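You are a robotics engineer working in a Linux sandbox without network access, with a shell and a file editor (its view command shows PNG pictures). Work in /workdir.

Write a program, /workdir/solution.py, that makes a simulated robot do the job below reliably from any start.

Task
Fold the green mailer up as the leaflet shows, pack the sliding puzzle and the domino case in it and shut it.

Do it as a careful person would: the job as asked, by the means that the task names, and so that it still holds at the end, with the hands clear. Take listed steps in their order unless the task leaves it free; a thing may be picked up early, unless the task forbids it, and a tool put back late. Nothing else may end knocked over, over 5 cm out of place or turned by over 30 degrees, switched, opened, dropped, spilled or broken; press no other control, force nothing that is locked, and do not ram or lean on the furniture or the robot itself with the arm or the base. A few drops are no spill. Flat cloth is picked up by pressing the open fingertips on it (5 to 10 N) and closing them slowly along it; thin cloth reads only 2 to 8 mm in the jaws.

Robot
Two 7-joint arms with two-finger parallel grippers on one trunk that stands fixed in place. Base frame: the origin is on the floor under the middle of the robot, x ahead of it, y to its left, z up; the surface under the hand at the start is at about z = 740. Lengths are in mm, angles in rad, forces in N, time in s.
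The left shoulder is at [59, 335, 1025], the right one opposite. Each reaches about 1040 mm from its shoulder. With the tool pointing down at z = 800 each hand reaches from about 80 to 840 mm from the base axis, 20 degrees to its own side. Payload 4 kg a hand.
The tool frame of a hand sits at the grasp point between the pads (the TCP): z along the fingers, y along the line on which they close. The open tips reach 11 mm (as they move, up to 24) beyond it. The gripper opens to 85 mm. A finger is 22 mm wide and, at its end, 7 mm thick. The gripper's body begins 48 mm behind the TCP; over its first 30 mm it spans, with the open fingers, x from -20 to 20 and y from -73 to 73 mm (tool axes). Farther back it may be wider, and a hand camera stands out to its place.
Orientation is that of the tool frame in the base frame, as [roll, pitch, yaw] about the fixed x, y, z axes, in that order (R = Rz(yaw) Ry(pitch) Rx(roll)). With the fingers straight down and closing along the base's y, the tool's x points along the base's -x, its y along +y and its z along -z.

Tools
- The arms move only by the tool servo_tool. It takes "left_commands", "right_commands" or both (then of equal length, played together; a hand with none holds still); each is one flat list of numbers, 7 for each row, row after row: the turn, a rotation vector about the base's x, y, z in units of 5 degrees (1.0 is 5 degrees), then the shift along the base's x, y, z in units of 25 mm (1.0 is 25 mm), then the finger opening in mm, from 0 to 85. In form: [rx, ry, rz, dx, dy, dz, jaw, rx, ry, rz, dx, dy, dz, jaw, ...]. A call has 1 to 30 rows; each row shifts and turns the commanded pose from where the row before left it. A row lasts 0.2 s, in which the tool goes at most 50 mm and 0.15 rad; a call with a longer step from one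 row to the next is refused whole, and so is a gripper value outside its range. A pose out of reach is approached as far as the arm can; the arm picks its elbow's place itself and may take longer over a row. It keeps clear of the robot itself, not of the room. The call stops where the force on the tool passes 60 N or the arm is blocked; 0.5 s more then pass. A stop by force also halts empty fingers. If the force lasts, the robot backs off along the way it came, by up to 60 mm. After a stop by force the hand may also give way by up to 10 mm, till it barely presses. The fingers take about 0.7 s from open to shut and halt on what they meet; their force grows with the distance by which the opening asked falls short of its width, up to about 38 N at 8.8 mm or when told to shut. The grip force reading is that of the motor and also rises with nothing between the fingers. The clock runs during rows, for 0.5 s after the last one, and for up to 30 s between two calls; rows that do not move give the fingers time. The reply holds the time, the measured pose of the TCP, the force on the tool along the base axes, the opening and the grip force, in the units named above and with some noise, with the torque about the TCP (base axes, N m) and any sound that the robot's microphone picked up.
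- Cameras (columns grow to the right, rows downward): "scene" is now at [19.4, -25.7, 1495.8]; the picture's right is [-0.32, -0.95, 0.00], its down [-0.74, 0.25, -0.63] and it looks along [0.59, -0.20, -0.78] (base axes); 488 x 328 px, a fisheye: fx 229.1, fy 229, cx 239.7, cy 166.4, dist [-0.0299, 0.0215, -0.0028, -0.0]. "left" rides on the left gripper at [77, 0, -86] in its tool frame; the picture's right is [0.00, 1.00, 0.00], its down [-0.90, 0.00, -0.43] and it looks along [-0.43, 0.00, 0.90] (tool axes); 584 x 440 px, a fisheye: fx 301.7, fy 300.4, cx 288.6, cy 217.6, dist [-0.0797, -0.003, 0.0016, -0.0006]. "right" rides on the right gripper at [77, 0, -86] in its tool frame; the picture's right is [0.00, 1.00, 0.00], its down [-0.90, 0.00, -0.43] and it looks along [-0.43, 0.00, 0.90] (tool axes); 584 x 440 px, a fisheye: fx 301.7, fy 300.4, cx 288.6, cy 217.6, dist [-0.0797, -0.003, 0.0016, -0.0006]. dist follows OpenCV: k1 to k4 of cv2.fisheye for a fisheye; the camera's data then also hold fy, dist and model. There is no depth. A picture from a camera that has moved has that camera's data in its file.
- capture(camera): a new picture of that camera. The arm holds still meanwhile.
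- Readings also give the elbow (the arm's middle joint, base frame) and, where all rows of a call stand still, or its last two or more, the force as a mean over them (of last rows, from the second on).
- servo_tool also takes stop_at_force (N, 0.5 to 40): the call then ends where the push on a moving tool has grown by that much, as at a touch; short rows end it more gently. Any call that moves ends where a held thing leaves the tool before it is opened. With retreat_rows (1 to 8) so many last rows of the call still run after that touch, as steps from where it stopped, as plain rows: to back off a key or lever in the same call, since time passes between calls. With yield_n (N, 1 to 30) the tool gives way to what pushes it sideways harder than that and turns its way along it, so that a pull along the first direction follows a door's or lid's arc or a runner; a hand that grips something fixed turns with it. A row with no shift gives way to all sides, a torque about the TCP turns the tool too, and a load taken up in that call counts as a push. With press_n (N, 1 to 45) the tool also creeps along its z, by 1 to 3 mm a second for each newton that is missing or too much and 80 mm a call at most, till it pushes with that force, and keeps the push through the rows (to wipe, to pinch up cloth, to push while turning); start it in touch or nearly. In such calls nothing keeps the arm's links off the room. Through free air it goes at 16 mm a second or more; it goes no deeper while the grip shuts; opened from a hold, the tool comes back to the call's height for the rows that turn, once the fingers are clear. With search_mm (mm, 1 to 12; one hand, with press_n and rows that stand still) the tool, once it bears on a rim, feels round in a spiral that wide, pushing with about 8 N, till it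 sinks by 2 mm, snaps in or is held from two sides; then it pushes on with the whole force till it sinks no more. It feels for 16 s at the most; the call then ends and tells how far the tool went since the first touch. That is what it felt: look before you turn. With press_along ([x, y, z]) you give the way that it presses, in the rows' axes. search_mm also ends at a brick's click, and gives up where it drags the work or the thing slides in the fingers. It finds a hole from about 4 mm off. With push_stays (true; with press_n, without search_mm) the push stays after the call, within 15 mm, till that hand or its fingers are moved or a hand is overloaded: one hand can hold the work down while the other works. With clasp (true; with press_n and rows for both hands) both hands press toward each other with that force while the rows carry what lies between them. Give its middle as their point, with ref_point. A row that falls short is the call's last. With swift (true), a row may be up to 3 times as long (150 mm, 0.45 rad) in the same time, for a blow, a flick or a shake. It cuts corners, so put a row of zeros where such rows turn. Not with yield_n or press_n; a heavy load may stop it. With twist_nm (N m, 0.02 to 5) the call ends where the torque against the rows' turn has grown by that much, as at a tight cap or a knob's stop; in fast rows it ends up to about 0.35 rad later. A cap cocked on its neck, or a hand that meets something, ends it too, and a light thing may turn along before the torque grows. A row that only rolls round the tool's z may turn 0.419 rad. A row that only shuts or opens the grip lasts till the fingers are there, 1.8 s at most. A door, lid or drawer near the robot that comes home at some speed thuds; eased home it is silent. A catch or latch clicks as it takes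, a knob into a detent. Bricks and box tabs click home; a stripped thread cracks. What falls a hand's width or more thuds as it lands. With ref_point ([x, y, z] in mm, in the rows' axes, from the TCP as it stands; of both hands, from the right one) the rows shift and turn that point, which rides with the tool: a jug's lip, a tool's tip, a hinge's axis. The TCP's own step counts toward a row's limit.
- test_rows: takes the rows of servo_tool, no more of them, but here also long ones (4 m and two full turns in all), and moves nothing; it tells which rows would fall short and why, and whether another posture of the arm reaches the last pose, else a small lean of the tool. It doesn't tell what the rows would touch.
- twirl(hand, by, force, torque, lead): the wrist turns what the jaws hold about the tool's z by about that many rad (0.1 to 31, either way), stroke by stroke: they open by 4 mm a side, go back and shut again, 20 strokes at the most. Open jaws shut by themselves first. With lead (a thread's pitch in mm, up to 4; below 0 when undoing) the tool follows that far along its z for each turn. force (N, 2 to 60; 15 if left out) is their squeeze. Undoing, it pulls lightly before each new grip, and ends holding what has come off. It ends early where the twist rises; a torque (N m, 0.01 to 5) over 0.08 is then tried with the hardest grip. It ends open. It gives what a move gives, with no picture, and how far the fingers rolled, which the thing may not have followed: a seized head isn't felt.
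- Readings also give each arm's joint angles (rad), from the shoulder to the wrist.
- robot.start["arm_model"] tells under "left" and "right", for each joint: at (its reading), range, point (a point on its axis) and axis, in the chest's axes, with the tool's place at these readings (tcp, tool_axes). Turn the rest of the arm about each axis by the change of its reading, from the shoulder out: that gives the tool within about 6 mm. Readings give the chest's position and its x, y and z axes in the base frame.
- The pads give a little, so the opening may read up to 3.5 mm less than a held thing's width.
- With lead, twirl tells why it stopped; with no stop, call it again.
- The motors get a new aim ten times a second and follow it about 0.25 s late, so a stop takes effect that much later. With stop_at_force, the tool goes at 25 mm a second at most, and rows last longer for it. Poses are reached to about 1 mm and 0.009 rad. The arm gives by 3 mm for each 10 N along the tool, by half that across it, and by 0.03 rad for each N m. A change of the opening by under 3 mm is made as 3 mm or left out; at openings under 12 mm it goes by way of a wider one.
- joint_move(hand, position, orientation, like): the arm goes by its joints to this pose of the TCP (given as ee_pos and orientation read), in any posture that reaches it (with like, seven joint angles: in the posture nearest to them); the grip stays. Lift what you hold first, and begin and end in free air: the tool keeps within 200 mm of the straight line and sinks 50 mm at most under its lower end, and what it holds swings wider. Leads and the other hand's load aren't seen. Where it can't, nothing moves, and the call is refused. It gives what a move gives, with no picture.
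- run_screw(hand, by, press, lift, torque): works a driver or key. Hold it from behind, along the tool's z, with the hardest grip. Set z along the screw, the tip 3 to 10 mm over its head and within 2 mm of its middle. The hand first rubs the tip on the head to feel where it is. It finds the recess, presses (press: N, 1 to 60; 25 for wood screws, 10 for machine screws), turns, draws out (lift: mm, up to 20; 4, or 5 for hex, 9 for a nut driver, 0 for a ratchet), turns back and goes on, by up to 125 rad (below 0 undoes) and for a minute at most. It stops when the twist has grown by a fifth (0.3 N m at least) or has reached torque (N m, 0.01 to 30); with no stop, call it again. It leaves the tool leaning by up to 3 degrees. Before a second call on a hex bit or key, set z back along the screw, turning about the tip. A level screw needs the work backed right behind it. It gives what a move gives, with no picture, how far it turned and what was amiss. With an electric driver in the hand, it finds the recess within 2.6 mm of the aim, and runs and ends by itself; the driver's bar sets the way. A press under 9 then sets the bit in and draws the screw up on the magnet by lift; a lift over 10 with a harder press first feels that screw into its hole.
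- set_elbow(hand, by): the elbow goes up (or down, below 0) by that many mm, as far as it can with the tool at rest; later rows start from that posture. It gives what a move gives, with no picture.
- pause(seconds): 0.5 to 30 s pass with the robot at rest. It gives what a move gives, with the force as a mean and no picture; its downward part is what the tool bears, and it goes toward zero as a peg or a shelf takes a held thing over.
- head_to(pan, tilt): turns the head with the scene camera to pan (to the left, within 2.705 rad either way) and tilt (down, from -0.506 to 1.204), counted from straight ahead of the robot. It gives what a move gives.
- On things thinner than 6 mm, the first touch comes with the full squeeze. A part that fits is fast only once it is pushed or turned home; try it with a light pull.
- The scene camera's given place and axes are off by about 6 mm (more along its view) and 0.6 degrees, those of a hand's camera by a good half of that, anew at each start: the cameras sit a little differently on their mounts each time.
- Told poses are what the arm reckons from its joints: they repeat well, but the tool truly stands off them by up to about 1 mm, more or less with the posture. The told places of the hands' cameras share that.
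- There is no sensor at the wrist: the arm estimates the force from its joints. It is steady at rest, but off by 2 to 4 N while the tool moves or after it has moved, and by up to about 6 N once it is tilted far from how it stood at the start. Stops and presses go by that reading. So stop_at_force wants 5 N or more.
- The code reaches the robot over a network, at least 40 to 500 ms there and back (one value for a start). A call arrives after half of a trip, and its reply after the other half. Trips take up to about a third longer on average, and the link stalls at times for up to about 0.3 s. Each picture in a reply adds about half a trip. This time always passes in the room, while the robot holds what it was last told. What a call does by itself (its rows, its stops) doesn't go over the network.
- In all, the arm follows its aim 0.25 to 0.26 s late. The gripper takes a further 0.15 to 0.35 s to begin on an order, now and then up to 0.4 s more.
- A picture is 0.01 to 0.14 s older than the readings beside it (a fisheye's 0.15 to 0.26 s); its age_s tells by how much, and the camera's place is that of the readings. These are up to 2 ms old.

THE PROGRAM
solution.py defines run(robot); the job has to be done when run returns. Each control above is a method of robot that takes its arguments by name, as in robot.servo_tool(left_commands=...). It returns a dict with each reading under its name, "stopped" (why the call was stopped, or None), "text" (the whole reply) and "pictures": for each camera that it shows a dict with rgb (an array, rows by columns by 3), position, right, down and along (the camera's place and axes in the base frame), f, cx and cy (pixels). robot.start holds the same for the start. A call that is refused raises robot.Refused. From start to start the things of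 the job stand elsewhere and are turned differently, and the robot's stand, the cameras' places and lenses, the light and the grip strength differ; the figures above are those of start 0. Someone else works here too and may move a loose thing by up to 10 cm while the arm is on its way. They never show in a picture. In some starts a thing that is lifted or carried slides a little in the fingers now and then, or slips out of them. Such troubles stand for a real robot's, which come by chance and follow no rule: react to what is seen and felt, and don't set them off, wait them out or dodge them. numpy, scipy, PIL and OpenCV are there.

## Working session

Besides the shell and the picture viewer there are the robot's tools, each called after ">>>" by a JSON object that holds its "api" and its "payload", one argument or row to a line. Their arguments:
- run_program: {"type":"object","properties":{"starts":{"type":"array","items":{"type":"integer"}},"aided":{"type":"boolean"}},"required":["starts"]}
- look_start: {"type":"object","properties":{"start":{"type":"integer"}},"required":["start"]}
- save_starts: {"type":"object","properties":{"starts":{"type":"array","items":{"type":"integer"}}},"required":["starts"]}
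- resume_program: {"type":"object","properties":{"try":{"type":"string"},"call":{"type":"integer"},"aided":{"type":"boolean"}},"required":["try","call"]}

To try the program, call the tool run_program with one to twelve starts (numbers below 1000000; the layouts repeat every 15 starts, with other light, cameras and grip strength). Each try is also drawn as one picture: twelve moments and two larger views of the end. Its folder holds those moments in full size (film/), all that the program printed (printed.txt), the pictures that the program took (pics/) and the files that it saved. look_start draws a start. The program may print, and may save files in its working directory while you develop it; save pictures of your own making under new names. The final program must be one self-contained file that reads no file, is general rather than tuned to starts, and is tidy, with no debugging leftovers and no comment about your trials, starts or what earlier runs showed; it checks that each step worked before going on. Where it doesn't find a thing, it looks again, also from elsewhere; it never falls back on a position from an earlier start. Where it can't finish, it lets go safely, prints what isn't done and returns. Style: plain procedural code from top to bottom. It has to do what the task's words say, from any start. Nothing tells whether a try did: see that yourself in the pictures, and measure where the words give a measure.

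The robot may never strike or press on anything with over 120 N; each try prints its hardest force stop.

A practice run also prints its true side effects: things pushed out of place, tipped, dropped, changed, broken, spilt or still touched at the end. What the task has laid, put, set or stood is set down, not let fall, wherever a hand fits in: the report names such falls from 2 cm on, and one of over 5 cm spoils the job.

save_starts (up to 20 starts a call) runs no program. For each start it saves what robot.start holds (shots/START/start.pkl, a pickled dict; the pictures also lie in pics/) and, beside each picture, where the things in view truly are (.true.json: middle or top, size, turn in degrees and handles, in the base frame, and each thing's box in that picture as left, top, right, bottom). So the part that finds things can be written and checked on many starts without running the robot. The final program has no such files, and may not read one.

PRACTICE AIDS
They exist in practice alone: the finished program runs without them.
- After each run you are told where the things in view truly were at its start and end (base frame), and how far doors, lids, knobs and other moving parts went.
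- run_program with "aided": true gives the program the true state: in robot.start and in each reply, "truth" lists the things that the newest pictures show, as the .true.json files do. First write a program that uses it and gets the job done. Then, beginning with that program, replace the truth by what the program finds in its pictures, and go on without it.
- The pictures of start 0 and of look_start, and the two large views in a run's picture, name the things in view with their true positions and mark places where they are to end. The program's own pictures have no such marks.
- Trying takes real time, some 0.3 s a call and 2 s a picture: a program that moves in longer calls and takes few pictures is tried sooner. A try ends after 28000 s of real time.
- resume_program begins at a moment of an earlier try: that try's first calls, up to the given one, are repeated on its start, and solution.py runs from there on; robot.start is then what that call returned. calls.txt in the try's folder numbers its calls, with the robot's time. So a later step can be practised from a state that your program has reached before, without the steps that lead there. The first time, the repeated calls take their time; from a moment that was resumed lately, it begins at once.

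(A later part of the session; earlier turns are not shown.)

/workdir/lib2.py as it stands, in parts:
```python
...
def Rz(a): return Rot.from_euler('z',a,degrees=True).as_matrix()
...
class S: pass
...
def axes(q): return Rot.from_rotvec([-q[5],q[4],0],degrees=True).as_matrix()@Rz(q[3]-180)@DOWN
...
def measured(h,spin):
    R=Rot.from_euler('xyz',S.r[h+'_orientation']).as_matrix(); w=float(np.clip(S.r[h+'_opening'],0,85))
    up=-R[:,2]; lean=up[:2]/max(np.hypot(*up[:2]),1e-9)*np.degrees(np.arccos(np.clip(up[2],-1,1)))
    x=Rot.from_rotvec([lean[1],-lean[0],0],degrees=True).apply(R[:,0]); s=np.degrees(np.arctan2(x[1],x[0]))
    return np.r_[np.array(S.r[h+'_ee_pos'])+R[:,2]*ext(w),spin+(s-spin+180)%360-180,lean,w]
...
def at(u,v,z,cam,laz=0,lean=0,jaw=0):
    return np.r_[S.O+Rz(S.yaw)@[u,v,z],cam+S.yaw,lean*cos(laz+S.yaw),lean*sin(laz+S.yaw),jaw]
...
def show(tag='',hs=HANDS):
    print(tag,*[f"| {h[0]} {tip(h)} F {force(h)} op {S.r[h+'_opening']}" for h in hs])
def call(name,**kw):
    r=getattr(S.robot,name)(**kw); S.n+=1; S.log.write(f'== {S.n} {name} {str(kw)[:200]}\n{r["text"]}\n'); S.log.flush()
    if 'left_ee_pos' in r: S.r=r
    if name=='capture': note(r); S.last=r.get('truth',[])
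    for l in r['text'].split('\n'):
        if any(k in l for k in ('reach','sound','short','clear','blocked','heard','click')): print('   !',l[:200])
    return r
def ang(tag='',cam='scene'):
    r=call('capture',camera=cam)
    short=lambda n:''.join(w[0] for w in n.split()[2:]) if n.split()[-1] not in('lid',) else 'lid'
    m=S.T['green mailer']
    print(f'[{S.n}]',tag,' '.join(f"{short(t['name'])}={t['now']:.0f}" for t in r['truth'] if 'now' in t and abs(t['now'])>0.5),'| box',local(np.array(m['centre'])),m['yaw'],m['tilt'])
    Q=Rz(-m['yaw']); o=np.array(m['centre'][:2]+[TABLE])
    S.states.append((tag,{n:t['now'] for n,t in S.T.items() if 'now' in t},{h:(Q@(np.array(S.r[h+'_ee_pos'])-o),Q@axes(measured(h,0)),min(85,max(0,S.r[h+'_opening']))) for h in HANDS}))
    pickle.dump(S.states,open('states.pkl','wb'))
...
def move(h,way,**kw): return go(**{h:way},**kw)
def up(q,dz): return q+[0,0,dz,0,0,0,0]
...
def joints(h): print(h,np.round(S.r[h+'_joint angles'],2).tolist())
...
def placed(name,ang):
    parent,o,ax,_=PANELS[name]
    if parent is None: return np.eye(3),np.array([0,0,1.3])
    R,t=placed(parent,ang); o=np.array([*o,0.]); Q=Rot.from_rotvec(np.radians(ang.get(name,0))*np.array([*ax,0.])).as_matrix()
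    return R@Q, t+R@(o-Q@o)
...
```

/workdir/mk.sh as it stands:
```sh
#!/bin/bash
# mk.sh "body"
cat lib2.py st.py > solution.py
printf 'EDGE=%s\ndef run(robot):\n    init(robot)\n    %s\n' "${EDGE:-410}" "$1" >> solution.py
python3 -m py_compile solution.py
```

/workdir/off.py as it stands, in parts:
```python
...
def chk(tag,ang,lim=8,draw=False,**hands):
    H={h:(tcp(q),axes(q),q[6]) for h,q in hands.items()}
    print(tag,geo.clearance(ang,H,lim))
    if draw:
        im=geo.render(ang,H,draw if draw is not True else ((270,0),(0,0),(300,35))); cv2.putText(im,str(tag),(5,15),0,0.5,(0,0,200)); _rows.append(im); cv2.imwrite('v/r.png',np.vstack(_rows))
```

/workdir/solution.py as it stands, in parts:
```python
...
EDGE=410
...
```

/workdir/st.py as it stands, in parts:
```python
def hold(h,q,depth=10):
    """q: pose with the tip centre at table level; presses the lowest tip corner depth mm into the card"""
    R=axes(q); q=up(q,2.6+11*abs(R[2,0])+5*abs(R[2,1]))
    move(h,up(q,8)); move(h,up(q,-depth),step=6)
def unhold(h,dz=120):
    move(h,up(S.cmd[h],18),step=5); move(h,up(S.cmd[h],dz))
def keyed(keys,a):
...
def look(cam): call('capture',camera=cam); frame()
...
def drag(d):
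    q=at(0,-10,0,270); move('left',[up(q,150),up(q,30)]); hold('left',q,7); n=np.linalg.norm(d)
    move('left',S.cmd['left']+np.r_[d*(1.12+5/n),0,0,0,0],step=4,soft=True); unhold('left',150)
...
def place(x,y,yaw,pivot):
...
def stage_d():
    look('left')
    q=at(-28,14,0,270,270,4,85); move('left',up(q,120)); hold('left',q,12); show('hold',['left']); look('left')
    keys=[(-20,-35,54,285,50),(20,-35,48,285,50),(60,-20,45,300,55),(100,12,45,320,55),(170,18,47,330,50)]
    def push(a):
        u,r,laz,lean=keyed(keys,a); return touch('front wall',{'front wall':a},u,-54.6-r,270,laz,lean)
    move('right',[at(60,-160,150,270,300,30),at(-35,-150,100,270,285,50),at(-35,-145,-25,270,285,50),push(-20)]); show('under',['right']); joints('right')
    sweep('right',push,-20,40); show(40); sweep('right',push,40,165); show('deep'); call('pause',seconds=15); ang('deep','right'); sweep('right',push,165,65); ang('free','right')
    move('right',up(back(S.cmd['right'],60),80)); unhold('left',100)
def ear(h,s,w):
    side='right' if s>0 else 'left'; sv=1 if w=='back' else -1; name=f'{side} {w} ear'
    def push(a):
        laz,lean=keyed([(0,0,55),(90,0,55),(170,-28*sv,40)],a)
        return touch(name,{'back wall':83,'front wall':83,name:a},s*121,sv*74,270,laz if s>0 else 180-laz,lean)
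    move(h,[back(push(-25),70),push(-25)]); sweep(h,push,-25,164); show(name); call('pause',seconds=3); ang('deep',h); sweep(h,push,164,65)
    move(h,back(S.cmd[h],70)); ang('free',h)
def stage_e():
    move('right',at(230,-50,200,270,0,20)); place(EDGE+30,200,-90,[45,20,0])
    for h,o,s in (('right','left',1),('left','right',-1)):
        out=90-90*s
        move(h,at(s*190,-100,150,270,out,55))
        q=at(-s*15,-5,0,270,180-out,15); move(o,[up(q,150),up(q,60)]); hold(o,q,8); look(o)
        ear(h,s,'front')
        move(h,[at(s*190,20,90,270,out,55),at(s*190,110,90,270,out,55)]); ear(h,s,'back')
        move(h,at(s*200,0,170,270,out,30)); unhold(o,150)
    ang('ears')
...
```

```bash
cd /workdir && cat geo.py && cat off.py && cat rp.py && cat vis.py && cat kin.py
```

```text
import numpy as np
from scipy.spatial.transform import Rotation as Rot
def _mirror(poly): return [(-u,v) for u,v in poly][::-1]
def _sym(half): return half+_mirror(half)
PANELS={'base':(None,(0,0),(1,0),_sym([(88.2,-54.6),(88.2,54.6)])),
 'front wall':('base',(0,-54.6),(-1,0),_sym([(0,-106),(7,-109),(10,-116.5),(85,-116.5),(85,-54.6)])),
 'back wall':('base',(0,54.6),(1,0),_sym([(85,54.6),(85,118.3)])),
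 'lid':('back wall',(0,118.3),(1,0),_sym([(77,118.3),(77,223)])),
 'tuck flap':('lid',(0,223),(1,0),_sym([(71.5,223),(71.5,261),(66,274),(53,280)]))}
for side,s in (('right',1),('left',-1)):
    m=(lambda p:p) if s>0 else _mirror
    for name,parent,u,poly in (
      ('front ear','front wall',85,[(85,-114.5),(112,-113),(135,-99),(135,-60),(132,-57),(85,-57)]),
      ('back ear','back wall',85,[(85,57),(132,57),(135,60),(135,99),(112,113),(85,115)]),
      ('outer wall','base',88.2,[(88.2,-55.3),(151.4,-55.3),(151.4,55.3),(88.2,55.3)]),
      ('wall top',side+' outer wall',151.4,[(151.4,-52),(158,-52),(158,52),(151.4,52)]),
      ('inner wall',side+' wall top',158,[(158,-52),(220,-48),(220,48),(158,52)]),
      ('lid wing','lid',77,[(77,120),(92,123),(107,133),(120,148),(131,165),(131,198),(77,216)])):
        PANELS[side+' '+name]=(parent,(s*u,0),(0,-s),m(poly))
def placed(name,ang):
    """(R,t): flat coords (u,v,0) -> box frame"""
    parent,o,ax,_=PANELS[name]
    if parent is None: return np.eye(3),np.array([0,0,1.3])
    R,t=placed(parent,ang); o=np.array([*o,0.]); Q=Rot.from_rotvec(np.radians(ang.get(name,0))*np.array([*ax,0.])).as_matrix()
    return R@Q, t+R@(o-Q@o)
def ext(w): return np.sqrt(57.5**2-(37-(85.4-w)/2)**2)-33.2
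def _prism(poly,x0,x1,d):
    import cv2
    poly=np.array(poly,float); pts=[]
    for a,b in zip(poly,np.roll(poly,-1,0)):
        n=int(np.linalg.norm(b-a)/d)+1; pts+=list(a+(b-a)*np.arange(n)[:,None]/n)
    pts=np.array(pts); xs=np.linspace(x0,x1,int((x1-x0)/d)+2)
    out=[np.c_[np.full(len(pts),x),pts] for x in xs]
    lo,hi=poly.min(0),poly.max(0); g=np.array([(y,h) for y in np.arange(lo[0],hi[0],d) for h in np.arange(lo[1],hi[1],d) if cv2.pointPolygonTest(poly.astype(np.float32),(float(y),float(h)),False)>0]).reshape(-1,2)
    out+=[np.c_[np.full(len(g),x),g] for x in (x0,x1)]
    return np.vstack(out)
_C={}
def gripper(w,d=2.0):
    key=(round(w),d)
    if key in _C: return _C[key]
    y,h=round(w)/2,-ext(round(w)); k=w/85
    def bar(a,b,t):
        a,b=np.array(a),np.array(b); n=(b-a)[::-1]*[1,-1]; n=n/np.linalg.norm(n)*t/2; return [a+n,b+n,b-n,a-n]
    e=(56+6*k,66+24*k)
    parts=[('pad',[(y,h),(y+4.5,h),(y+6.5,h+2),(y+6.5,h+38),(y,h+38)],-11,11),
           ('fol',[(y+6.5,h+7),(y+12,h+7),(y+14,h+41),(y+6.5,h+41)],-9,9),
           ('knu',[(y+1,h+40),(y+14,h+41),(y+28,h+46),(y+31,h+55),(y+2,h+58)],-13.5,13.5),
           ('lnk',bar((y+7.5,h+49),(13,77),12),-17.5,17.5),('cpl',bar((y+25,h+51),e,14),-13,13),('drv',bar((31,83),e,14),-10,10)]
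    G={n:_prism(p,a,b,d) for n,p,a,b in parts}; G={n:np.vstack([P,P*[1,-1,1]]) for n,P in G.items()}
    G['palm']=_prism([(-22,48),(22,48),(40,75),(38,100),(-38,100),(-40,75)],-20,20,d)
    t,z=np.meshgrid(np.linspace(0,6.28,int(230/d)),np.arange(92,330,d)); G['body']=np.c_[37*np.cos(t).ravel(),37*np.sin(t).ravel(),z.ravel()]
    G['box']=_prism([(-18,77),(18,77),(18,126),(-18,126)],-56,-32,d)
    G['cam']=_prism([(-20,80),(20,80),(20,118),(-20,118)],60,97,d)
    G['mod']=_prism([(-45,125),(45,125),(45,192),(-45,192)],37,80,d)
    _C[key]={n:P*[1,1,-1] for n,P in G.items()}; return _C[key]
def inside(poly,q):
    poly=np.array(poly,float); a=poly[None]; b=np.roll(poly,-1,0)[None]; x,y=q[:,:1],q[:,1:2]
    with np.errstate(all='ignore'):
        return (((a[...,1]>y)!=(b[...,1]>y))&(x<a[...,0]+(y-a[...,1])*(b[...,0]-a[...,0])/(b[...,1]-a[...,1]))).sum(1)%2==1
def panel_pts(name,d):
    if (name,d) not in _C:
        poly=np.array(PANELS[name][3]); lo,hi=poly.min(0),poly.max(0)
        g=np.stack(np.meshgrid(np.arange(lo[0]+.01,hi[0],d),np.arange(lo[1]+.01,hi[1],d)),-1).reshape(-1,2); g=g[inside(poly,g)]
        _C[name,d]=np.c_[g,np.zeros(len(g))]
    return _C[name,d]
def box_pts(ang,d=2.0):
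    out={}
    for n in PANELS:
        R,t=placed(n,ang); out[n]=panel_pts(n,d)@R.T+t
    return out
def clearance(ang,hands,lim=6):
    """hands: {name:(tcp,R,w)} in box frame; lists near pairs"""
    from scipy.spatial import cKDTree
    B=box_pts(ang); names=list(B); lab=np.concatenate([[i]*len(B[n]) for i,n in enumerate(names)]); T=cKDTree(np.vstack(list(B.values()))); out=[]; HP={}
    for h,(p,R,w) in hands.items():
        G={n:P@R.T+p for n,P in gripper(w).items()}; HP[h]=np.vstack(list(G.values()))
        for n,P in G.items():
            d,i=T.query(P,distance_upper_bound=lim+1.3); ok=np.isfinite(d)
            for l in set(lab[i[ok]]): out.append(f"{h[0]}.{n}-{''.join(x[0] for x in names[l].split())}:{d[ok][lab[i[ok]]==l].min()-1.3:.0f}")
            if P[:,2].min()<lim and n!='pad': out.append(f'{h[0]}.{n}-table:{P[:,2].min():.0f}')
    if len(HP)==2:
        a,b=HP.values(); d=cKDTree(a).query(b[::3],distance_upper_bound=25)[0].min()
        if d<25: out.append(f'hands:{d:.0f}')
    return ' '.join(out)
def render(ang,hands,views=((270,0),(0,0),(300,35)),k=1.3,size=(480,330),centre=(0,20,90),box=None):
    import cv2
    P=[];C=[]
    for i,(n,X) in enumerate(box_pts(ang,0.7).items()):
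        if box is not None: X=X@box[0].T+box[1]
        P.append(X); C.append(np.tile(cv2.cvtColor(np.uint8([[[(i*37)%180,150,220]]]),cv2.COLOR_HSV2BGR)[0,0],(len(X),1)))
    for h,(p,R,w) in hands.items():
        for j,(n,X) in enumerate(gripper(w,1.0).items()):
            P.append(X@R.T+p); g=40+(j*37)%110; C.append(np.tile([g+(40 if h=='left' else 0),g,g+(40 if h=='right' else 0)],(len(X),1)))
    P=np.vstack(P)-centre; C=np.vstack(C).astype(np.uint8); out=[]
    for az,el in views:
        a,e=np.radians([az,el]); n=np.array([np.cos(a)*np.cos(e),np.sin(a)*np.cos(e),np.sin(e)]); r=np.array([-np.sin(a),np.cos(a),0]); u=np.cross(n,r)
        o=np.argsort(P@n); x=(P@r*k+size[0]/2).astype(int)[o]; y=(size[1]/2-P@u*k).astype(int)[o]; ok=(x>=0)&(x<size[0]-1)&(y>=0)&(y<size[1]-1)
        im=np.full((size[1],size[0],3),255,np.uint8); x,y,c=x[ok],y[ok],C[o][ok]
        xx=np.stack([x,x+1,x,x+1],1).ravel(); yy=np.stack([y,y,y+1,y+1],1).ravel(); im[yy,xx]=np.repeat(c,4,0); im[:,-1]=0; im[-1]=0; out.append(im)
    return np.hstack(out)
"""offline clearance checks"""
from lib2 import *
import geo
S.O=np.zeros(3); S.yaw=0
_rows=[]
def chk(tag,ang,lim=8,draw=False,**hands):
    H={h:(tcp(q),axes(q),q[6]) for h,q in hands.items()}
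    print(tag,geo.clearance(ang,H,lim))
    if draw:
        im=geo.render(ang,H,draw if draw is not True else ((270,0),(0,0),(300,35))); cv2.putText(im,str(tag),(5,15),0,0.5,(0,0,200)); _rows.append(im); cv2.imwrite('v/r.png',np.vstack(_rows))
"""replay: python3 rp.py run_dir [indices] -> v/r.png"""
import sys,pickle,glob,cv2,numpy as np
from geo import *
d=sorted(glob.glob('runs/*'))[-1] if sys.argv[1]=='-' else glob.glob(f'runs/{sys.argv[1]}*')[0]
R=pickle.load(open(d+'/states.pkl','rb')); idx=[int(i) for i in sys.argv[2].split(',')] if len(sys.argv)>2 else range(len(R))
views=eval(sys.argv[3]) if len(sys.argv)>3 else ((270,0),(0,0),(300,35))
rows=[]
for i in idx:
    tag,ang,hands=R[i]; im=render(ang,hands,views); cv2.putText(im,f'{i} {tag}',(5,15),0,0.5,(0,0,200)); rows.append(im); print(i,tag,clearance(ang,hands,3))
cv2.imwrite('v/r.png',np.vstack(rows))
import numpy as np, cv2, json
def load(path):
    c=json.load(open(path[:-4]+'.json')); c={k:(np.array(v) if isinstance(v,list) else v) for k,v in c.items()}
    c['rgb']=cv2.imread(path)[:,:,::-1].copy(); return c
def project(c,P):
    d=np.asarray(P,float)-c['position']
    x,y,z=d@c['right'],d@c['down'],d@c['along']
    r=np.hypot(x,y)+1e-9; t=np.arctan2(r,z); k=c['dist']
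    td=t*(1+k[0]*t**2+k[1]*t**4+k[2]*t**6+k[3]*t**8)
    return np.stack([c['cx']+c['f']*td*x/r,c['cy']+c['fy']*td*y/r],-1)
def plane(c,O,U,V,ur,vr,s):
    u=np.arange(ur[0],ur[1],1/s); v=np.arange(vr[1],vr[0],-1/s)
    P=np.array(O)+u[None,:,None]*np.array(U)+v[:,None,None]*np.array(V)
    q=project(c,P).astype(np.float32)
    return cv2.remap(c['rgb'],q[...,0],q[...,1],cv2.INTER_CUBIC)
import numpy as np, pickle
from scipy.spatial.transform import Rotation as Rot
AM=pickle.load(open('/workdir/shots/0/start.pkl','rb'))['arm_model']
def rotv(a,t):
    K=np.array([[0,-a[2],a[1]],[a[2],0,-a[0]],[-a[1],a[0],0]]); return np.eye(3)+np.sin(t)*K+(1-np.cos(t))*K@K
def fk(h,q):
    m=AM[h]; R=np.eye(3); t=np.array([0,0,1025.]); P=[];A=[]
    for i in range(7):
        a=np.array(m['axis'][i]); a=a/np.linalg.norm(a); p=np.array(m['point'][i])
        P.append(R@p+t);A.append(R@a)
        Q=rotv(a,q[i]-m['at'][i]); t=t+R@(p-Q@p); R=R@Q
    return R@np.array(m['tcp'])+t, R@np.array(m['tool_axes']).T, np.array(P),np.array(A)
def ik(h,p,R,q0=None,it=60):
    q=np.array(AM[h]['at'] if q0 is None else q0,float); lo,hi=np.array(AM[h]['range']).T
    for _ in range(it):
        x,Q,P,A=fk(h,q)
        e=np.r_[(p-x)/300,Rot.from_matrix(R@Q.T).as_rotvec()]
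        if np.abs(e).max()<1e-4: break
        J=np.vstack([np.cross(A,x-P).T/300,A.T])
        dq=J.T@np.linalg.solve(J@J.T+1e-3*np.eye(6),e)
        q=np.clip(q+dq*min(1,0.3/np.abs(dq).max()),lo,hi)
    return q,np.linalg.norm(p-x),np.degrees(np.linalg.norm(e[3:]))
if __name__=='__main__':
    np.set_printoptions(precision=2,suppress=True)
    print(fk('left',[0.04, 0.639, -0.264, 1.693, 0.915, 0.346, 2.142])[:3])
```

```bash
cd /workdir && ls runs && ls runs/026_start4 runs/027_start4 | head -60 && tail -30 runs/026_start4/printed.txt && cat runs/027_start4/printed.txt
```

```text
002_start0
003_start0
004_start6
005_start6
006_start4
007_start4
008_start4
009_start4
010_start4
011_start1
012_start4
013_start4
014_start4
015_start4
016_start4
017_start4
018_start4
019_start4
020_start6
021_start6
022_start4
023_start4
024_start4
025_start4
026_start4
027_start4
runs/026_start4:
calls.txt
film
film.png
log.txt
pics
printed.txt
solution.py
states.pkl

runs/027_start4:
calls.txt
film
film.png
log.txt
pics
printed.txt
solution.py
states.pkl
hold | l [-27.9  15.5   3. ] F [-4.9 -1.5 27.7] op 85.7
under | r [ -32.8 -112.4  -27.1] F [ 6.  -3.5  0.8] op 0.0
right [1.04, 1.08, -0.33, 2.05, 2.41, 1.02, 0.05]
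40 | l [-27.6  15.6   2.9] F [-4.4 -1.2 27.4] op 85.7 | r [ -28.1 -100.1   20.4] F [ 2.3 -7.3 -3.4] op 0.0
deep | l [-26.9  19.7   2.6] F [-2.5  5.5 23.6] op 86.0 | r [  8.5 -17.9  26.9] F [  4.6 -18.8   9.6] op 0.0
[10] deep fw=146 bw=84 rfe=-28 lfe=-28 lbe=-11 rbe=-13 llw=1 | box [1.3 8.1 1. ] -65.0 0
[12] free fw=87 bw=84 lbe=-11 lfe=-13 rfe=-13 llw=1 rbe=-13 | box [1.3 8.1 1. ] -65.0 0
pose [487. 202. 740.] -65.2
pose [420. 184. 740.] -66.5
   ! left hand out of reach, approached as far as the arm can: row 9 (row 9: joint 4 at its end (1 is at the shoulder); short by 24.0 mm and 0.0 rad)
left [-0.89, 1.04, -1.5, 2.53, 1.3, 1.11, 1.18]
pose [487. 202. 740.] -65.2
pose [512. 214. 740.] -87.7
pose [440. 198. 740.] -87.7
right front ear | l [-14.9  -5.2   2.7] F [-3.6 -2.1 21.1] op 0.0 | r [ 52.  -35.5  18.7] F [ 4.2 -0.2 -1. ] op 0.0
[24] deep rfe=159 fw=76 bw=79 rbe=-13 lfe=-13 lbe=-11 | box [0. 0. 1.] -88.0 0
[27] free fw=76 bw=79 rfe=92 lfe=-13 lbe=-11 rbe=-13 | box [0. 0. 1.] -88.0 0
right back ear | l [-15.5  -5.2   2.8] F [-3.7 -1.6 20.5] op 0.0 | r [51.1 34.9 18.3] F [ 8.  -3.1  0.2] op 0.0
[32] deep rbe=159 fw=76 rfe=92 bw=73 lfe=-13 lbe=-11 | box [-1.  0.  1.] -88.0 0
[35] free fw=76 bw=73 rbe=92 lfe=-13 rfe=92 lbe=-11 | box [-1.  0.  1.] -88.0 0
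left front ear | l [-51.5 -35.5  18.1] F [-1.9  3.   1.4] op 0.0 | r [17.7 -3.6  2.9] F [ 7.7 -2.   9.7] op 0.0
[47] deep lfe=129 fw=72 bw=74 rfe=92 rbe=92 lbe=-11 llw=1 | box [12.2  3.5  1. ] -78.0 0
[50] free fw=73 bw=74 rfe=92 rbe=92 lfe=74 lbe=-11 llw=1 | box [12.2  3.5  1. ] -78.0 0
left back ear | l [-53.7  34.8  17.1] F [-6.6 -0.9 -4. ] op 0.0 | r [18.7  1.4  4.7] F [ 9.   3.4 10.7] op 0.0
[55] deep lbe=136 fw=73 lfe=74 bw=89 rfe=92 rbe=92 llw=13 row=1 | box [17.5 11.3  3. ] -86.0 1
[58] free fw=73 bw=86 rfe=92 rbe=92 lfe=74 lbe=76 row=1 | box [16.4  9.4  1. ] -86.0 0
[62] ears fw=73 bw=86 rfe=92 rbe=92 lfe=74 lbe=76 | box [15.3  7.4  1. ] -86.0 0
   ! left hand out of reach, approached as far as the arm can: row 9 (row 9: joint 4 at its end (1 is at the shoulder); short by 6.0 mm and 0.052 rad)
left [-1.7, 1.47, -1.78, 2.53, 1.37, 0.78, 2.84]
```

View /workdir/start0/pics/000_scene.png

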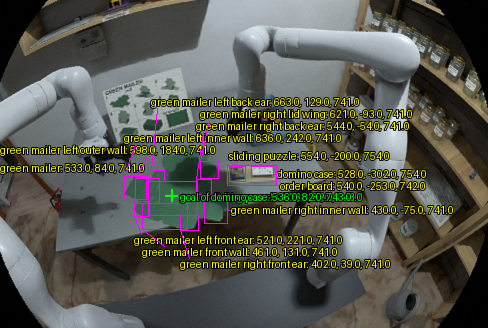

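View /workdir/runs/027_start4/film.png

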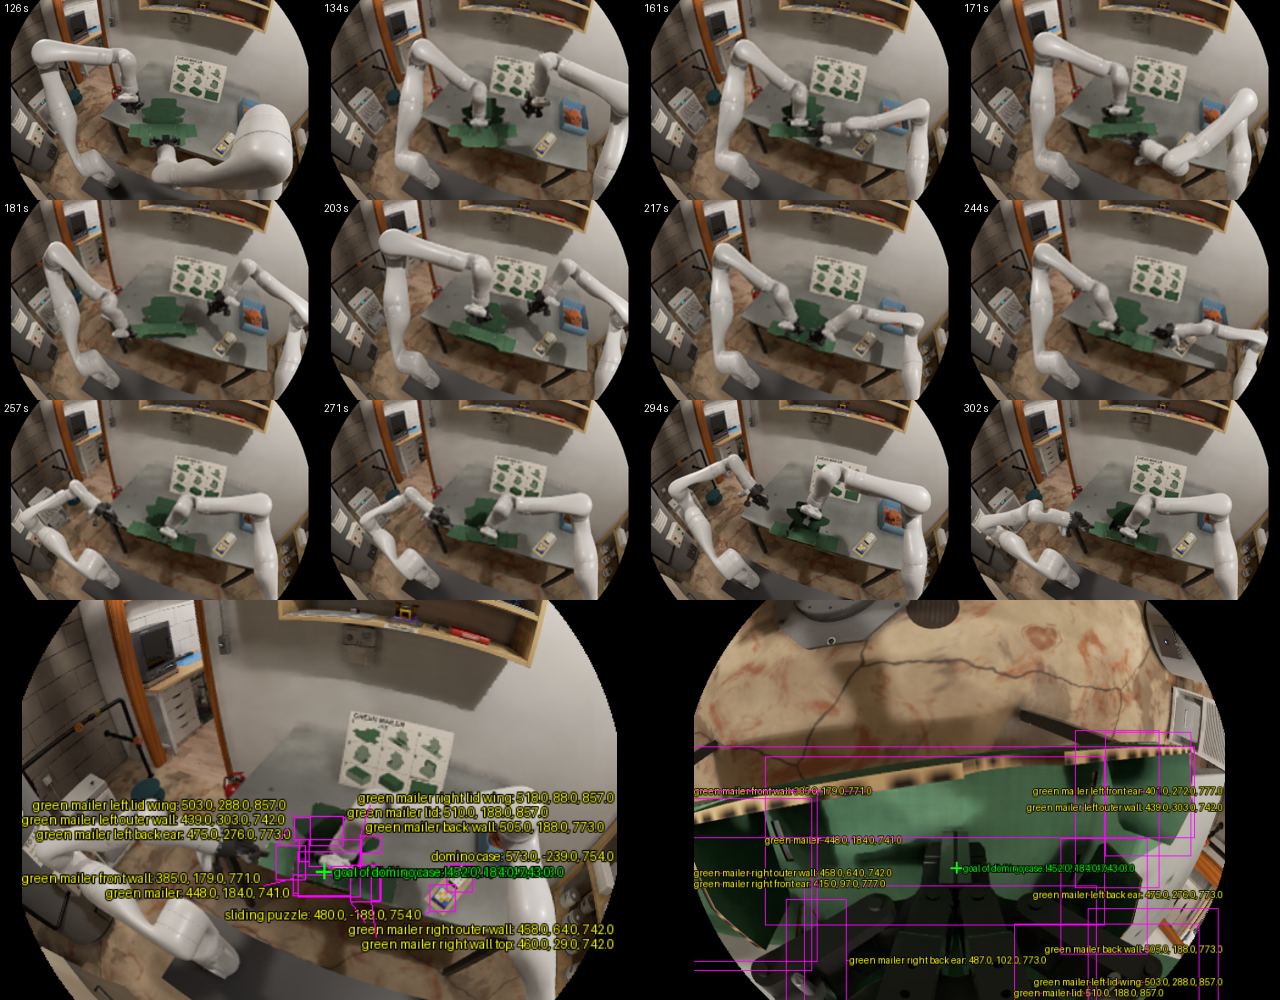

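```bash
cd /workdir && cat runs/027_start4/calls.txt | cut -c1-120 | tail -75; ls runs/027_start4/pics | head -50
```

```text
65 161.2 s pause
66 161.5 s capture
67 164.3 s servo_tool
68 164.6 s capture
69 166.9 s servo_tool
70 169.2 s servo_tool
71 170.8 s servo_tool
72 174.2 s servo_tool
73 174.5 s capture
74 176.4 s servo_tool
75 176.7 s capture
76 179.5 s servo_tool
77 180.9 s servo_tool
78 186.3 s servo_tool
79 187.9 s servo_tool
80 188.2 s capture
81 191.6 s servo_tool
82 192.5 s servo_tool
83 193.9 s servo_tool
84 199.1 s servo_tool
85 201.5 s servo_tool
86 203.1 s servo_tool
87 203.4 s capture
88 206.0 s servo_tool
89 207.6 s servo_tool
90 208.8 s servo_tool
91 210.2 s servo_tool
92 210.5 s capture
93 212.5 s servo_tool
94 217.5 s servo_tool
95 221.3 s pause
96 221.6 s capture
97 224.7 s servo_tool
98 226.6 s servo_tool
99 226.9 s capture
100 228.9 s servo_tool
101 230.3 s servo_tool
102 234.6 s servo_tool
103 238.4 s pause
104 238.7 s capture
105 242.0 s servo_tool
106 243.9 s servo_tool
107 244.3 s capture
108 246.0 s servo_tool
109 247.7 s servo_tool
110 249.3 s servo_tool
111 251.3 s servo_tool
112 254.2 s servo_tool
113 255.4 s servo_tool
114 256.8 s servo_tool
115 257.1 s capture
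116 259.1 s servo_tool
117 263.1 s servo_tool
118 266.9 s pause
119 267.2 s capture
120 270.0 s servo_tool
121 271.2 s servo_tool
122 271.5 s capture
123 273.3 s servo_tool
124 275.5 s servo_tool
125 279.5 s servo_tool
126 283.3 s pause
127 283.6 s capture
128 286.4 s servo_tool
129 287.8 s servo_tool
130 288.1 s capture
131 290.0 s servo_tool
132 291.6 s servo_tool
133 293.2 s servo_tool
134 293.5 s capture
135 295.3 s servo_tool
136 296.5 s servo_tool
137 297.9 s servo_tool
138 298.2 s capture
139 301.7 s servo_tool
096_left.json
096_left.png
098_left.json
098_left.png
104_left.json
104_left.png
113_left.json
113_left.png
118_left.json
118_left.png
123_right.json
123_right.png
126_right.json
126_right.png
132_right.json
132_right.png
136_right.json
136_right.png
145_right.json
145_right.png
149_left.json
149_left.png
153_left.json
153_left.png
158_left.json
158_left.png
162_left.json
162_left.png
166_scene.json
166_scene.png
170_right.json
170_right.png
```

```bash
cd /workdir && python3 - <<'E'
s=open('st.py').read()
a=s.index('def hold('); b=s.index('def unhold')
s=s[:a]+'''def hold(h,q,push=20):
    """q: pose with the tip centre at table level; presses straight down with the given force"""
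    R=axes(q); q=up(q,2.6+11*abs(R[2,0])+(5+q[6]/2)*abs(R[2,1]))
    move(h,up(q,20)); move(h,up(q,5),step=6); f0=np.array(S.r[h+'_ft_force']); move(h,up(q,-4),step=4)
    for i in range(8):
        e=np.array(S.r[h+'_ft_force'])-f0-[0,0,push]
        if e[2]>-2.5 and np.hypot(*e[:2])<3: break
        move(h,S.cmd[h]+np.r_[np.clip(e/[1.5,1.5,1.6],-5,5),0,0,0,0],step=3)
    print('hold',h,i,'f0',f0,'e',e,'cmd-q',S.cmd[h][:3]-q[:3],'tip-q',measured(h,0)[:3]-q[:3]); S.held=q
'''+s[b:]
s=s.replace("move(h,up(S.cmd[h],18),step=5); move(h,up(S.cmd[h],dz))","move(h,up(np.r_[measured(h,0)[:3],S.cmd[h][3:]],6),step=5); move(h,up(S.cmd[h],dz))")
s=s.replace("hold('left',q,7)","hold('left',q,12)").replace("hold('left',q,12); show","hold('left',q,25); show")
a=s.index('def stage_e')
s=s[:a]+'''def holder(o,s):
    q=at(-s*12,4,0,270,90+90*s,10,44); move(o,[up(q,170),up(q,60)]); hold(o,q); look(o)
def stage_e():
    move('right',at(230,-50,200,270,0,20)); place(EDGE+20,200,-90,[45,20,0])
    for h,o,s in (('right','left',1),('left','right',-1)):
        out=90-90*s
        move(h,at(s*190,-100,150,270,out,55)); holder(o,s)
        ear(h,s,'front')
        move(h,[at(s*190,20,90,270,out,55),at(s*190,110,90,270,out,55)]); ear(h,s,'back')
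        move(h,at(s*220,0,170,270,out,30)); unhold(o,170)
    ang('ears')
def side_pose(s,u,v,z,laz,lean):
    """shut fingers from the side, camera up; u, v, z is the upper corner of the tips"""
    laz=laz if s>0 else 180-laz; q=at(s*u,v,z,laz+180,laz,lean); q[:3]-=11*axes(q)[:,0]; return q
LIFT=[(240,-38,-10,-28,62),(205,-38,-10,-28,62),(203,-36,20,-24,62),(185,-25,45,-12,65),(155,-10,45,0,65),(128,0,42,0,65),(105,0,48,0,65),(88,0,52,0,62),(68,0,48,0,58)]
def lift_side(h,s):
    W=[side_pose(s,*k) for k in LIFT]
    move(h,[up(W[0],150),W[0]]); move(h,W[1],step=15); show('under',[h]); joints(h)
    move(h,W[2:4],step=12); ang('up',h); move(h,W[4:6],step=15); ang('in',h); move(h,W[6:],step=15); show('deep'); call('pause',seconds=3); ang('deep',h)
    move(h,W[-2:-5:-1]+[side_pose(s,190,0,60,0,65)],step=25); ang('free',h)
def vee(s,a,b,d1,d2,squeeze=0):
    """open fingers on the outer and inner wall, d1 and d2 from the wall top; a: outer wall's angle, b: sum of the top creases"""
    A={'right outer wall':a,'right wall top':b/2,'right inner wall':b/2}
    P=[R@[u,0,-1.3]+t for (R,t),u in ((placed('right outer wall',A),151.4-d1),(placed('right inner wall',A),158+d2))]
    c=(P[0]+P[1])/2; d=P[1]-P[0]
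    return at(s*c[0],0,c[2],270,90-90*s,np.degrees(np.arctan2(d[2],-d[0])),np.clip(np.linalg.norm(d)-squeeze,0,85))
ROLL=[(62,50,15,42),(76,65,20,42),(90,80,25,42),(90,105,30,42),(90,130,36,42),(90,150,40,42),(90,165,42,42),(90,180,42,42)]
def roll(h,s):
    W=[vee(s,*k) for k in ROLL]; W[0]=vee(s,*ROLL[0]); p=W[0]+np.r_[Rz(S.yaw)@[s*70,0,10],0,0,0,0]
    move(h,[up(p,40),p]); move(h,W[0],step=15); ang('vee',h)
    for i in (2,4,6,7):
        move(h,W[i-1:i+1] if i<7 else W[7],step=10); show(i); ang(i,h)
    q=W[-1].copy(); q[6]=0; move(h,[q]*4); show('shut',[h]); ang('shut',h)
    q[6]=30; move(h,[q]*4); ang('open',h)
    q[6]=60; move(h,[q]*2); ang('open',h); move(h,up(q,120)); ang('free',h)
def stage_f(sides=(('right','left',1),('left','right',-1))):
    for h,o,s in sides:
        holder(o,s); lift_side(h,s); roll(h,s); move(h,at(s*220,0,190,270,90-90*s,30)); unhold(o,170)
'''
open('st.py','w').write(s)
E
cat > v/t.py <<'E'
from off import *
exec(open('st.py').read())
A={'front wall':78,'back wall':78,'right front ear':92,'right back ear':92,'left front ear':92,'left back ear':92}
H=up(at(-12,4,0,270,180,10,44),9)
for k,(a,b) in zip(LIFT,[(0,0),(0,0),(5,12),(15,35),(28,25),(45,5),(70,5),(90,5),(113,5)]):
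    B=dict(A,**{'right outer wall':a,'right wall top':b/2,'right inner wall':b/2}); chk(k,B,left=H,right=side_pose(1,*k))
for i,k in enumerate(ROLL):
    a,b=k[:2]; B=dict(A,**{'right outer wall':a,'right wall top':b/2,'right inner wall':b/2}); q=vee(1,*k); print(q); chk(k,B,draw=((270,0),(0,0)) if i in(0,3,7) else False,left=H,right=q)
E
python3 v/t.py
```

```text
(240, -38, -10, -28, 62) l.pad-b:2 l.fol-b:7 l.cpl-lfe:7 l.cpl-lbe:5 r.fol-table:-24 r.knu-table:-13 r.lnk-table:-12 r.cpl-table:-9 r.palm-table:-4 r.body-table:2 r.box-table:-22
(205, -38, -10, -28, 62) l.pad-b:2 l.fol-b:7 l.cpl-lfe:7 l.cpl-lbe:5 r.pad-riw:1 r.fol-riw:5 r.fol-table:-24 r.knu-table:-13 r.lnk-table:-12 r.cpl-table:-9 r.palm-table:-4 r.body-table:2 r.box-table:-22
(203, -36, 20, -24, 62) l.pad-b:2 l.fol-b:7 l.cpl-lfe:7 l.cpl-lbe:5 r.pad-riw:-1 r.fol-riw:-1 r.fol-table:6
(185, -25, 45, -12, 65) l.pad-b:2 l.fol-b:7 l.cpl-lfe:7 l.cpl-lbe:5 r.pad-riw:6
(155, -10, 45, 0, 65) l.pad-b:2 l.fol-b:7 l.cpl-lfe:7 l.cpl-lbe:5 r.pad-riw:-1 r.fol-riw:3
(128, 0, 42, 0, 65) l.pad-b:2 l.fol-b:7 l.cpl-lfe:7 l.cpl-lbe:5 r.pad-rwt:0 r.pad-riw:3 r.pad-row:-1 r.fol-rwt:2 r.fol-riw:5 r.fol-row:4
(105, 0, 48, 0, 65) l.pad-b:2 l.fol-b:7 l.cpl-lfe:7 l.cpl-lbe:5 r.pad-row:-1 r.fol-row:5
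(88, 0, 52, 0, 62) l.pad-b:2 l.fol-b:7 l.cpl-lfe:7 l.cpl-lbe:5 r.pad-row:-1 r.fol-row:6
(68, 0, 48, 0, 58) l.pad-b:2 l.fol-b:7 l.cpl-riw:-1 l.cpl-lfe:7 l.cpl-lbe:5 l.drv-riw:2 r.pad-rfe:4 r.pad-rbe:4 r.pad-row:-1 r.fol-rfe:-0 r.fol-rbe:0 r.fol-row:6
[107.8   0.   73.2 270.   82.1   0.   60.4]
(62, 50, 15, 42) l.pad-b:2 l.fol-b:7 l.cpl-lfe:7 l.cpl-lbe:5 r.pad-riw:-0 r.pad-row:-0
[ 84.7   0.   69.6 270.   60.4   0.   61.4]
(76, 65, 20, 42) l.pad-b:2 l.fol-b:7 l.cpl-lfe:7 l.cpl-lbe:5 r.pad-riw:-0 r.pad-row:-0
[ 66.2   0.   58.8 270.   39.6   0.   60.6]
(90, 80, 25, 42) l.pad-b:2 l.fol-b:7 l.knu-riw:5 l.cpl-riw:-1 l.cpl-lfe:7 l.cpl-lbe:5 r.pad-riw:0 r.pad-row:0 hands:4
[ 65.8   0.   46.7 270.   27.2   0.   53.3]
(90, 105, 30, 42) l.pad-b:2 l.fol-b:7 l.fol-riw:7 l.knu-riw:5 l.cpl-lfe:7 l.cpl-lbe:5 r.pad-riw:-0 r.pad-row:0 hands:1
[ 69.4   0.   34.9 270.   17.6   0.   42.3]
(90, 130, 36, 42) l.pad-b:2 l.fol-b:7 l.cpl-lfe:7 l.cpl-lbe:5 r.pad-riw:-0 r.pad-row:0 hands:0
[ 74.6   0.   27.5 270.   11.4   0.   30.4]
(90, 150, 40, 42) l.pad-b:2 l.fol-b:7 l.cpl-lfe:7 l.cpl-lbe:5 r.pad-riw:-0 r.pad-row:0 r.fol-row:8 hands:1
[ 79.5   0.   23.8 270.    7.5   0.   20.1]
(90, 165, 42, 42) l.pad-b:2 l.fol-b:7 l.cpl-lfe:7 l.cpl-lbe:5 r.pad-riw:-0 r.pad-row:0 r.fol-riw:7 r.fol-row:7 r.knu-rwt:7 r.knu-riw:6 r.knu-row:6 hands:0
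[ 84.9   0.   22.5 270.    0.    0.    9.2]
(90, 180, 42, 42) l.pad-b:2 l.fol-b:7 l.cpl-lfe:7 l.cpl-lbe:5 r.pad-riw:-0 r.pad-row:-0 r.fol-riw:6 r.fol-row:6 r.knu-rwt:1 r.knu-riw:1 r.knu-row:1 r.lnk-rwt:6 r.lnk-riw:6 hands:0
```

```bash
cd /workdir && python3 - <<'E'
s=open('st.py').read()
s=s.replace("q=at(-s*12,4,0,270,90+90*s,10,44); move(o,[up(q,170),up(q,60)]); hold(o,q); look(o)","q=at(-s*15,2,0,270+270*s,90+90*s,18,40); move(o,[up(q,170),up(q,60)]); hold(o,q); look(o)")
s=s.replace("(68,0,48,0,58)]","(68,0,52,0,60)]")
open('st.py','w').write(s)
E
cat > v/t.py <<'E'
from off import *
exec(open('st.py').read())
A={'front wall':80,'back wall':82,'right front ear':92,'right back ear':92,'left front ear':92,'left back ear':92,'left outer wall':90,'left wall top':90,'left inner wall':90}
H=up(at(-15,2,0,540,180,18,40),6)
for i,k in enumerate(ROLL):
    a,b=k[:2]; B=dict(A,**{'right outer wall':a,'right wall top':b/2,'right inner wall':b/2}); q=vee(1,*k); chk(k,B,draw=((270,0),(0,0)) if i in(0,3,7) else False,left=H,right=q)
E
python3 v/t.py
```

```text
(62, 50, 15, 42) l.pad-b:0 l.fol-b:7 l.knu-bw:8 l.cpl-bw:4 l.cpl-l:-1 l.drv-l:6 r.pad-riw:-0 r.pad-row:-0
(76, 65, 20, 42) l.pad-b:0 l.fol-b:7 l.knu-bw:8 l.cpl-bw:4 l.cpl-l:-1 l.drv-l:6 r.pad-riw:-0 r.pad-row:-0
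(90, 80, 25, 42) l.pad-b:0 l.fol-b:7 l.knu-bw:8 l.cpl-bw:4 l.cpl-l:-1 l.drv-l:6 r.pad-riw:0 r.pad-row:0
(90, 105, 30, 42) l.pad-b:0 l.fol-b:7 l.knu-bw:8 l.cpl-bw:4 l.cpl-l:-1 l.drv-l:6 r.pad-riw:-0 r.pad-row:0
(90, 130, 36, 42) l.pad-b:0 l.fol-b:7 l.knu-bw:8 l.cpl-bw:4 l.cpl-l:-1 l.drv-l:6 r.pad-riw:-0 r.pad-row:0
(90, 150, 40, 42) l.pad-b:0 l.fol-b:7 l.knu-bw:8 l.cpl-bw:4 l.cpl-l:-1 l.drv-l:6 r.pad-riw:-0 r.pad-row:0 r.fol-row:8 hands:25
(90, 165, 42, 42) l.pad-b:0 l.fol-b:7 l.knu-bw:8 l.cpl-bw:4 l.cpl-l:-1 l.drv-l:6 r.pad-riw:-0 r.pad-row:0 r.fol-riw:7 r.fol-row:7 r.knu-rwt:7 r.knu-riw:6 r.knu-row:6 hands:22
(90, 180, 42, 42) l.pad-b:0 l.fol-b:7 l.knu-bw:8 l.cpl-bw:4 l.cpl-l:-1 l.drv-l:6 r.pad-riw:-0 r.pad-row:-0 r.fol-riw:6 r.fol-row:6 r.knu-rwt:1 r.knu-riw:1 r.knu-row:1 r.lnk-rwt:6 r.lnk-riw:6 hands:16
```

View /workdir/v/r.png

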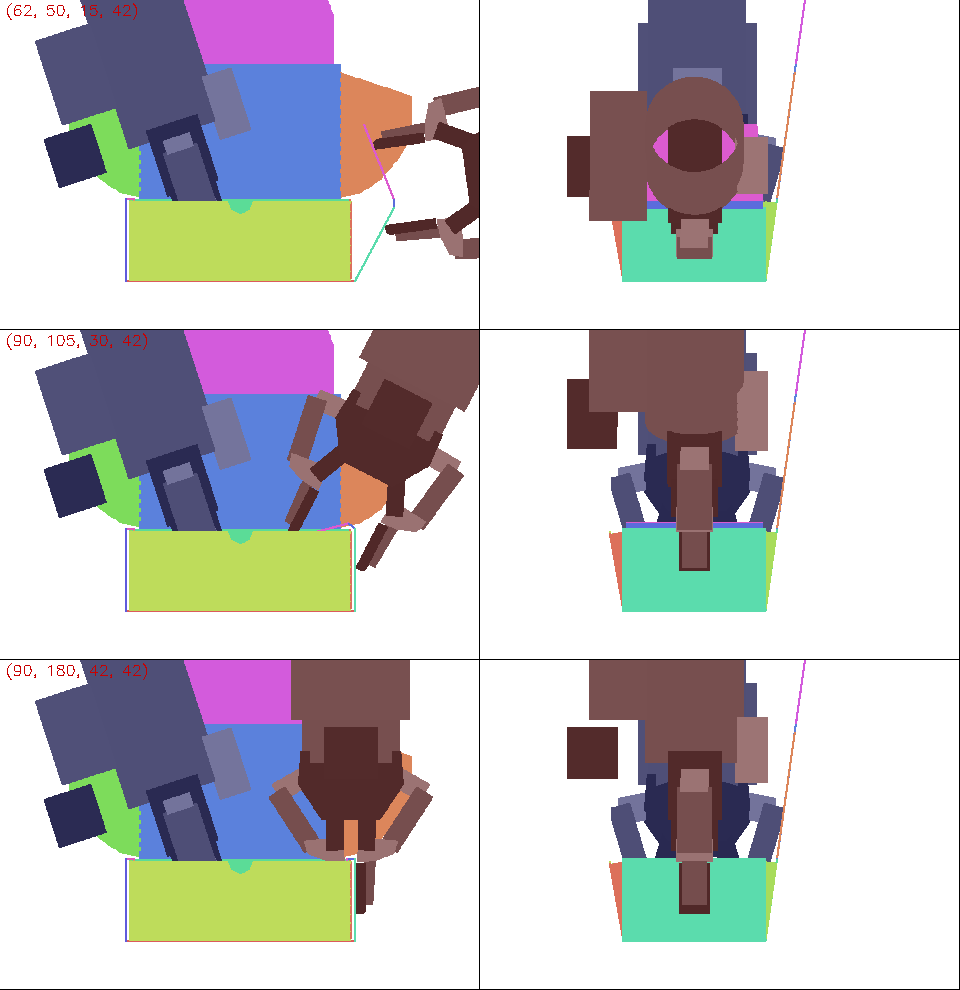

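```bash
cd /workdir && python3 - <<'E'
s=open('st.py').read()
s=s.replace("q=at(-s*15,2,0,270+270*s,90+90*s,18,40)","q=at(-s*15,-3,0,270+270*s,90+90*s,18,32)")
s=s.replace("place(EDGE+20,200","place(EDGE+25,200")
s=s.replace("(240,-38,-10,-28,62),(205,-38,-10,-28,62),(203,-36,20,-24,62)","(240,-42,-10,-28,62),(205,-42,-10,-28,62),(203,-40,20,-24,62)")
s=s.replace("return at(s*c[0],0,c[2],270","return at(s*c[0],-6,c[2],270")
open('st.py','w').write(s)
E
./mk.sh "look('left'); stage_e(); stage_f()"
```

```text
(no output)
```

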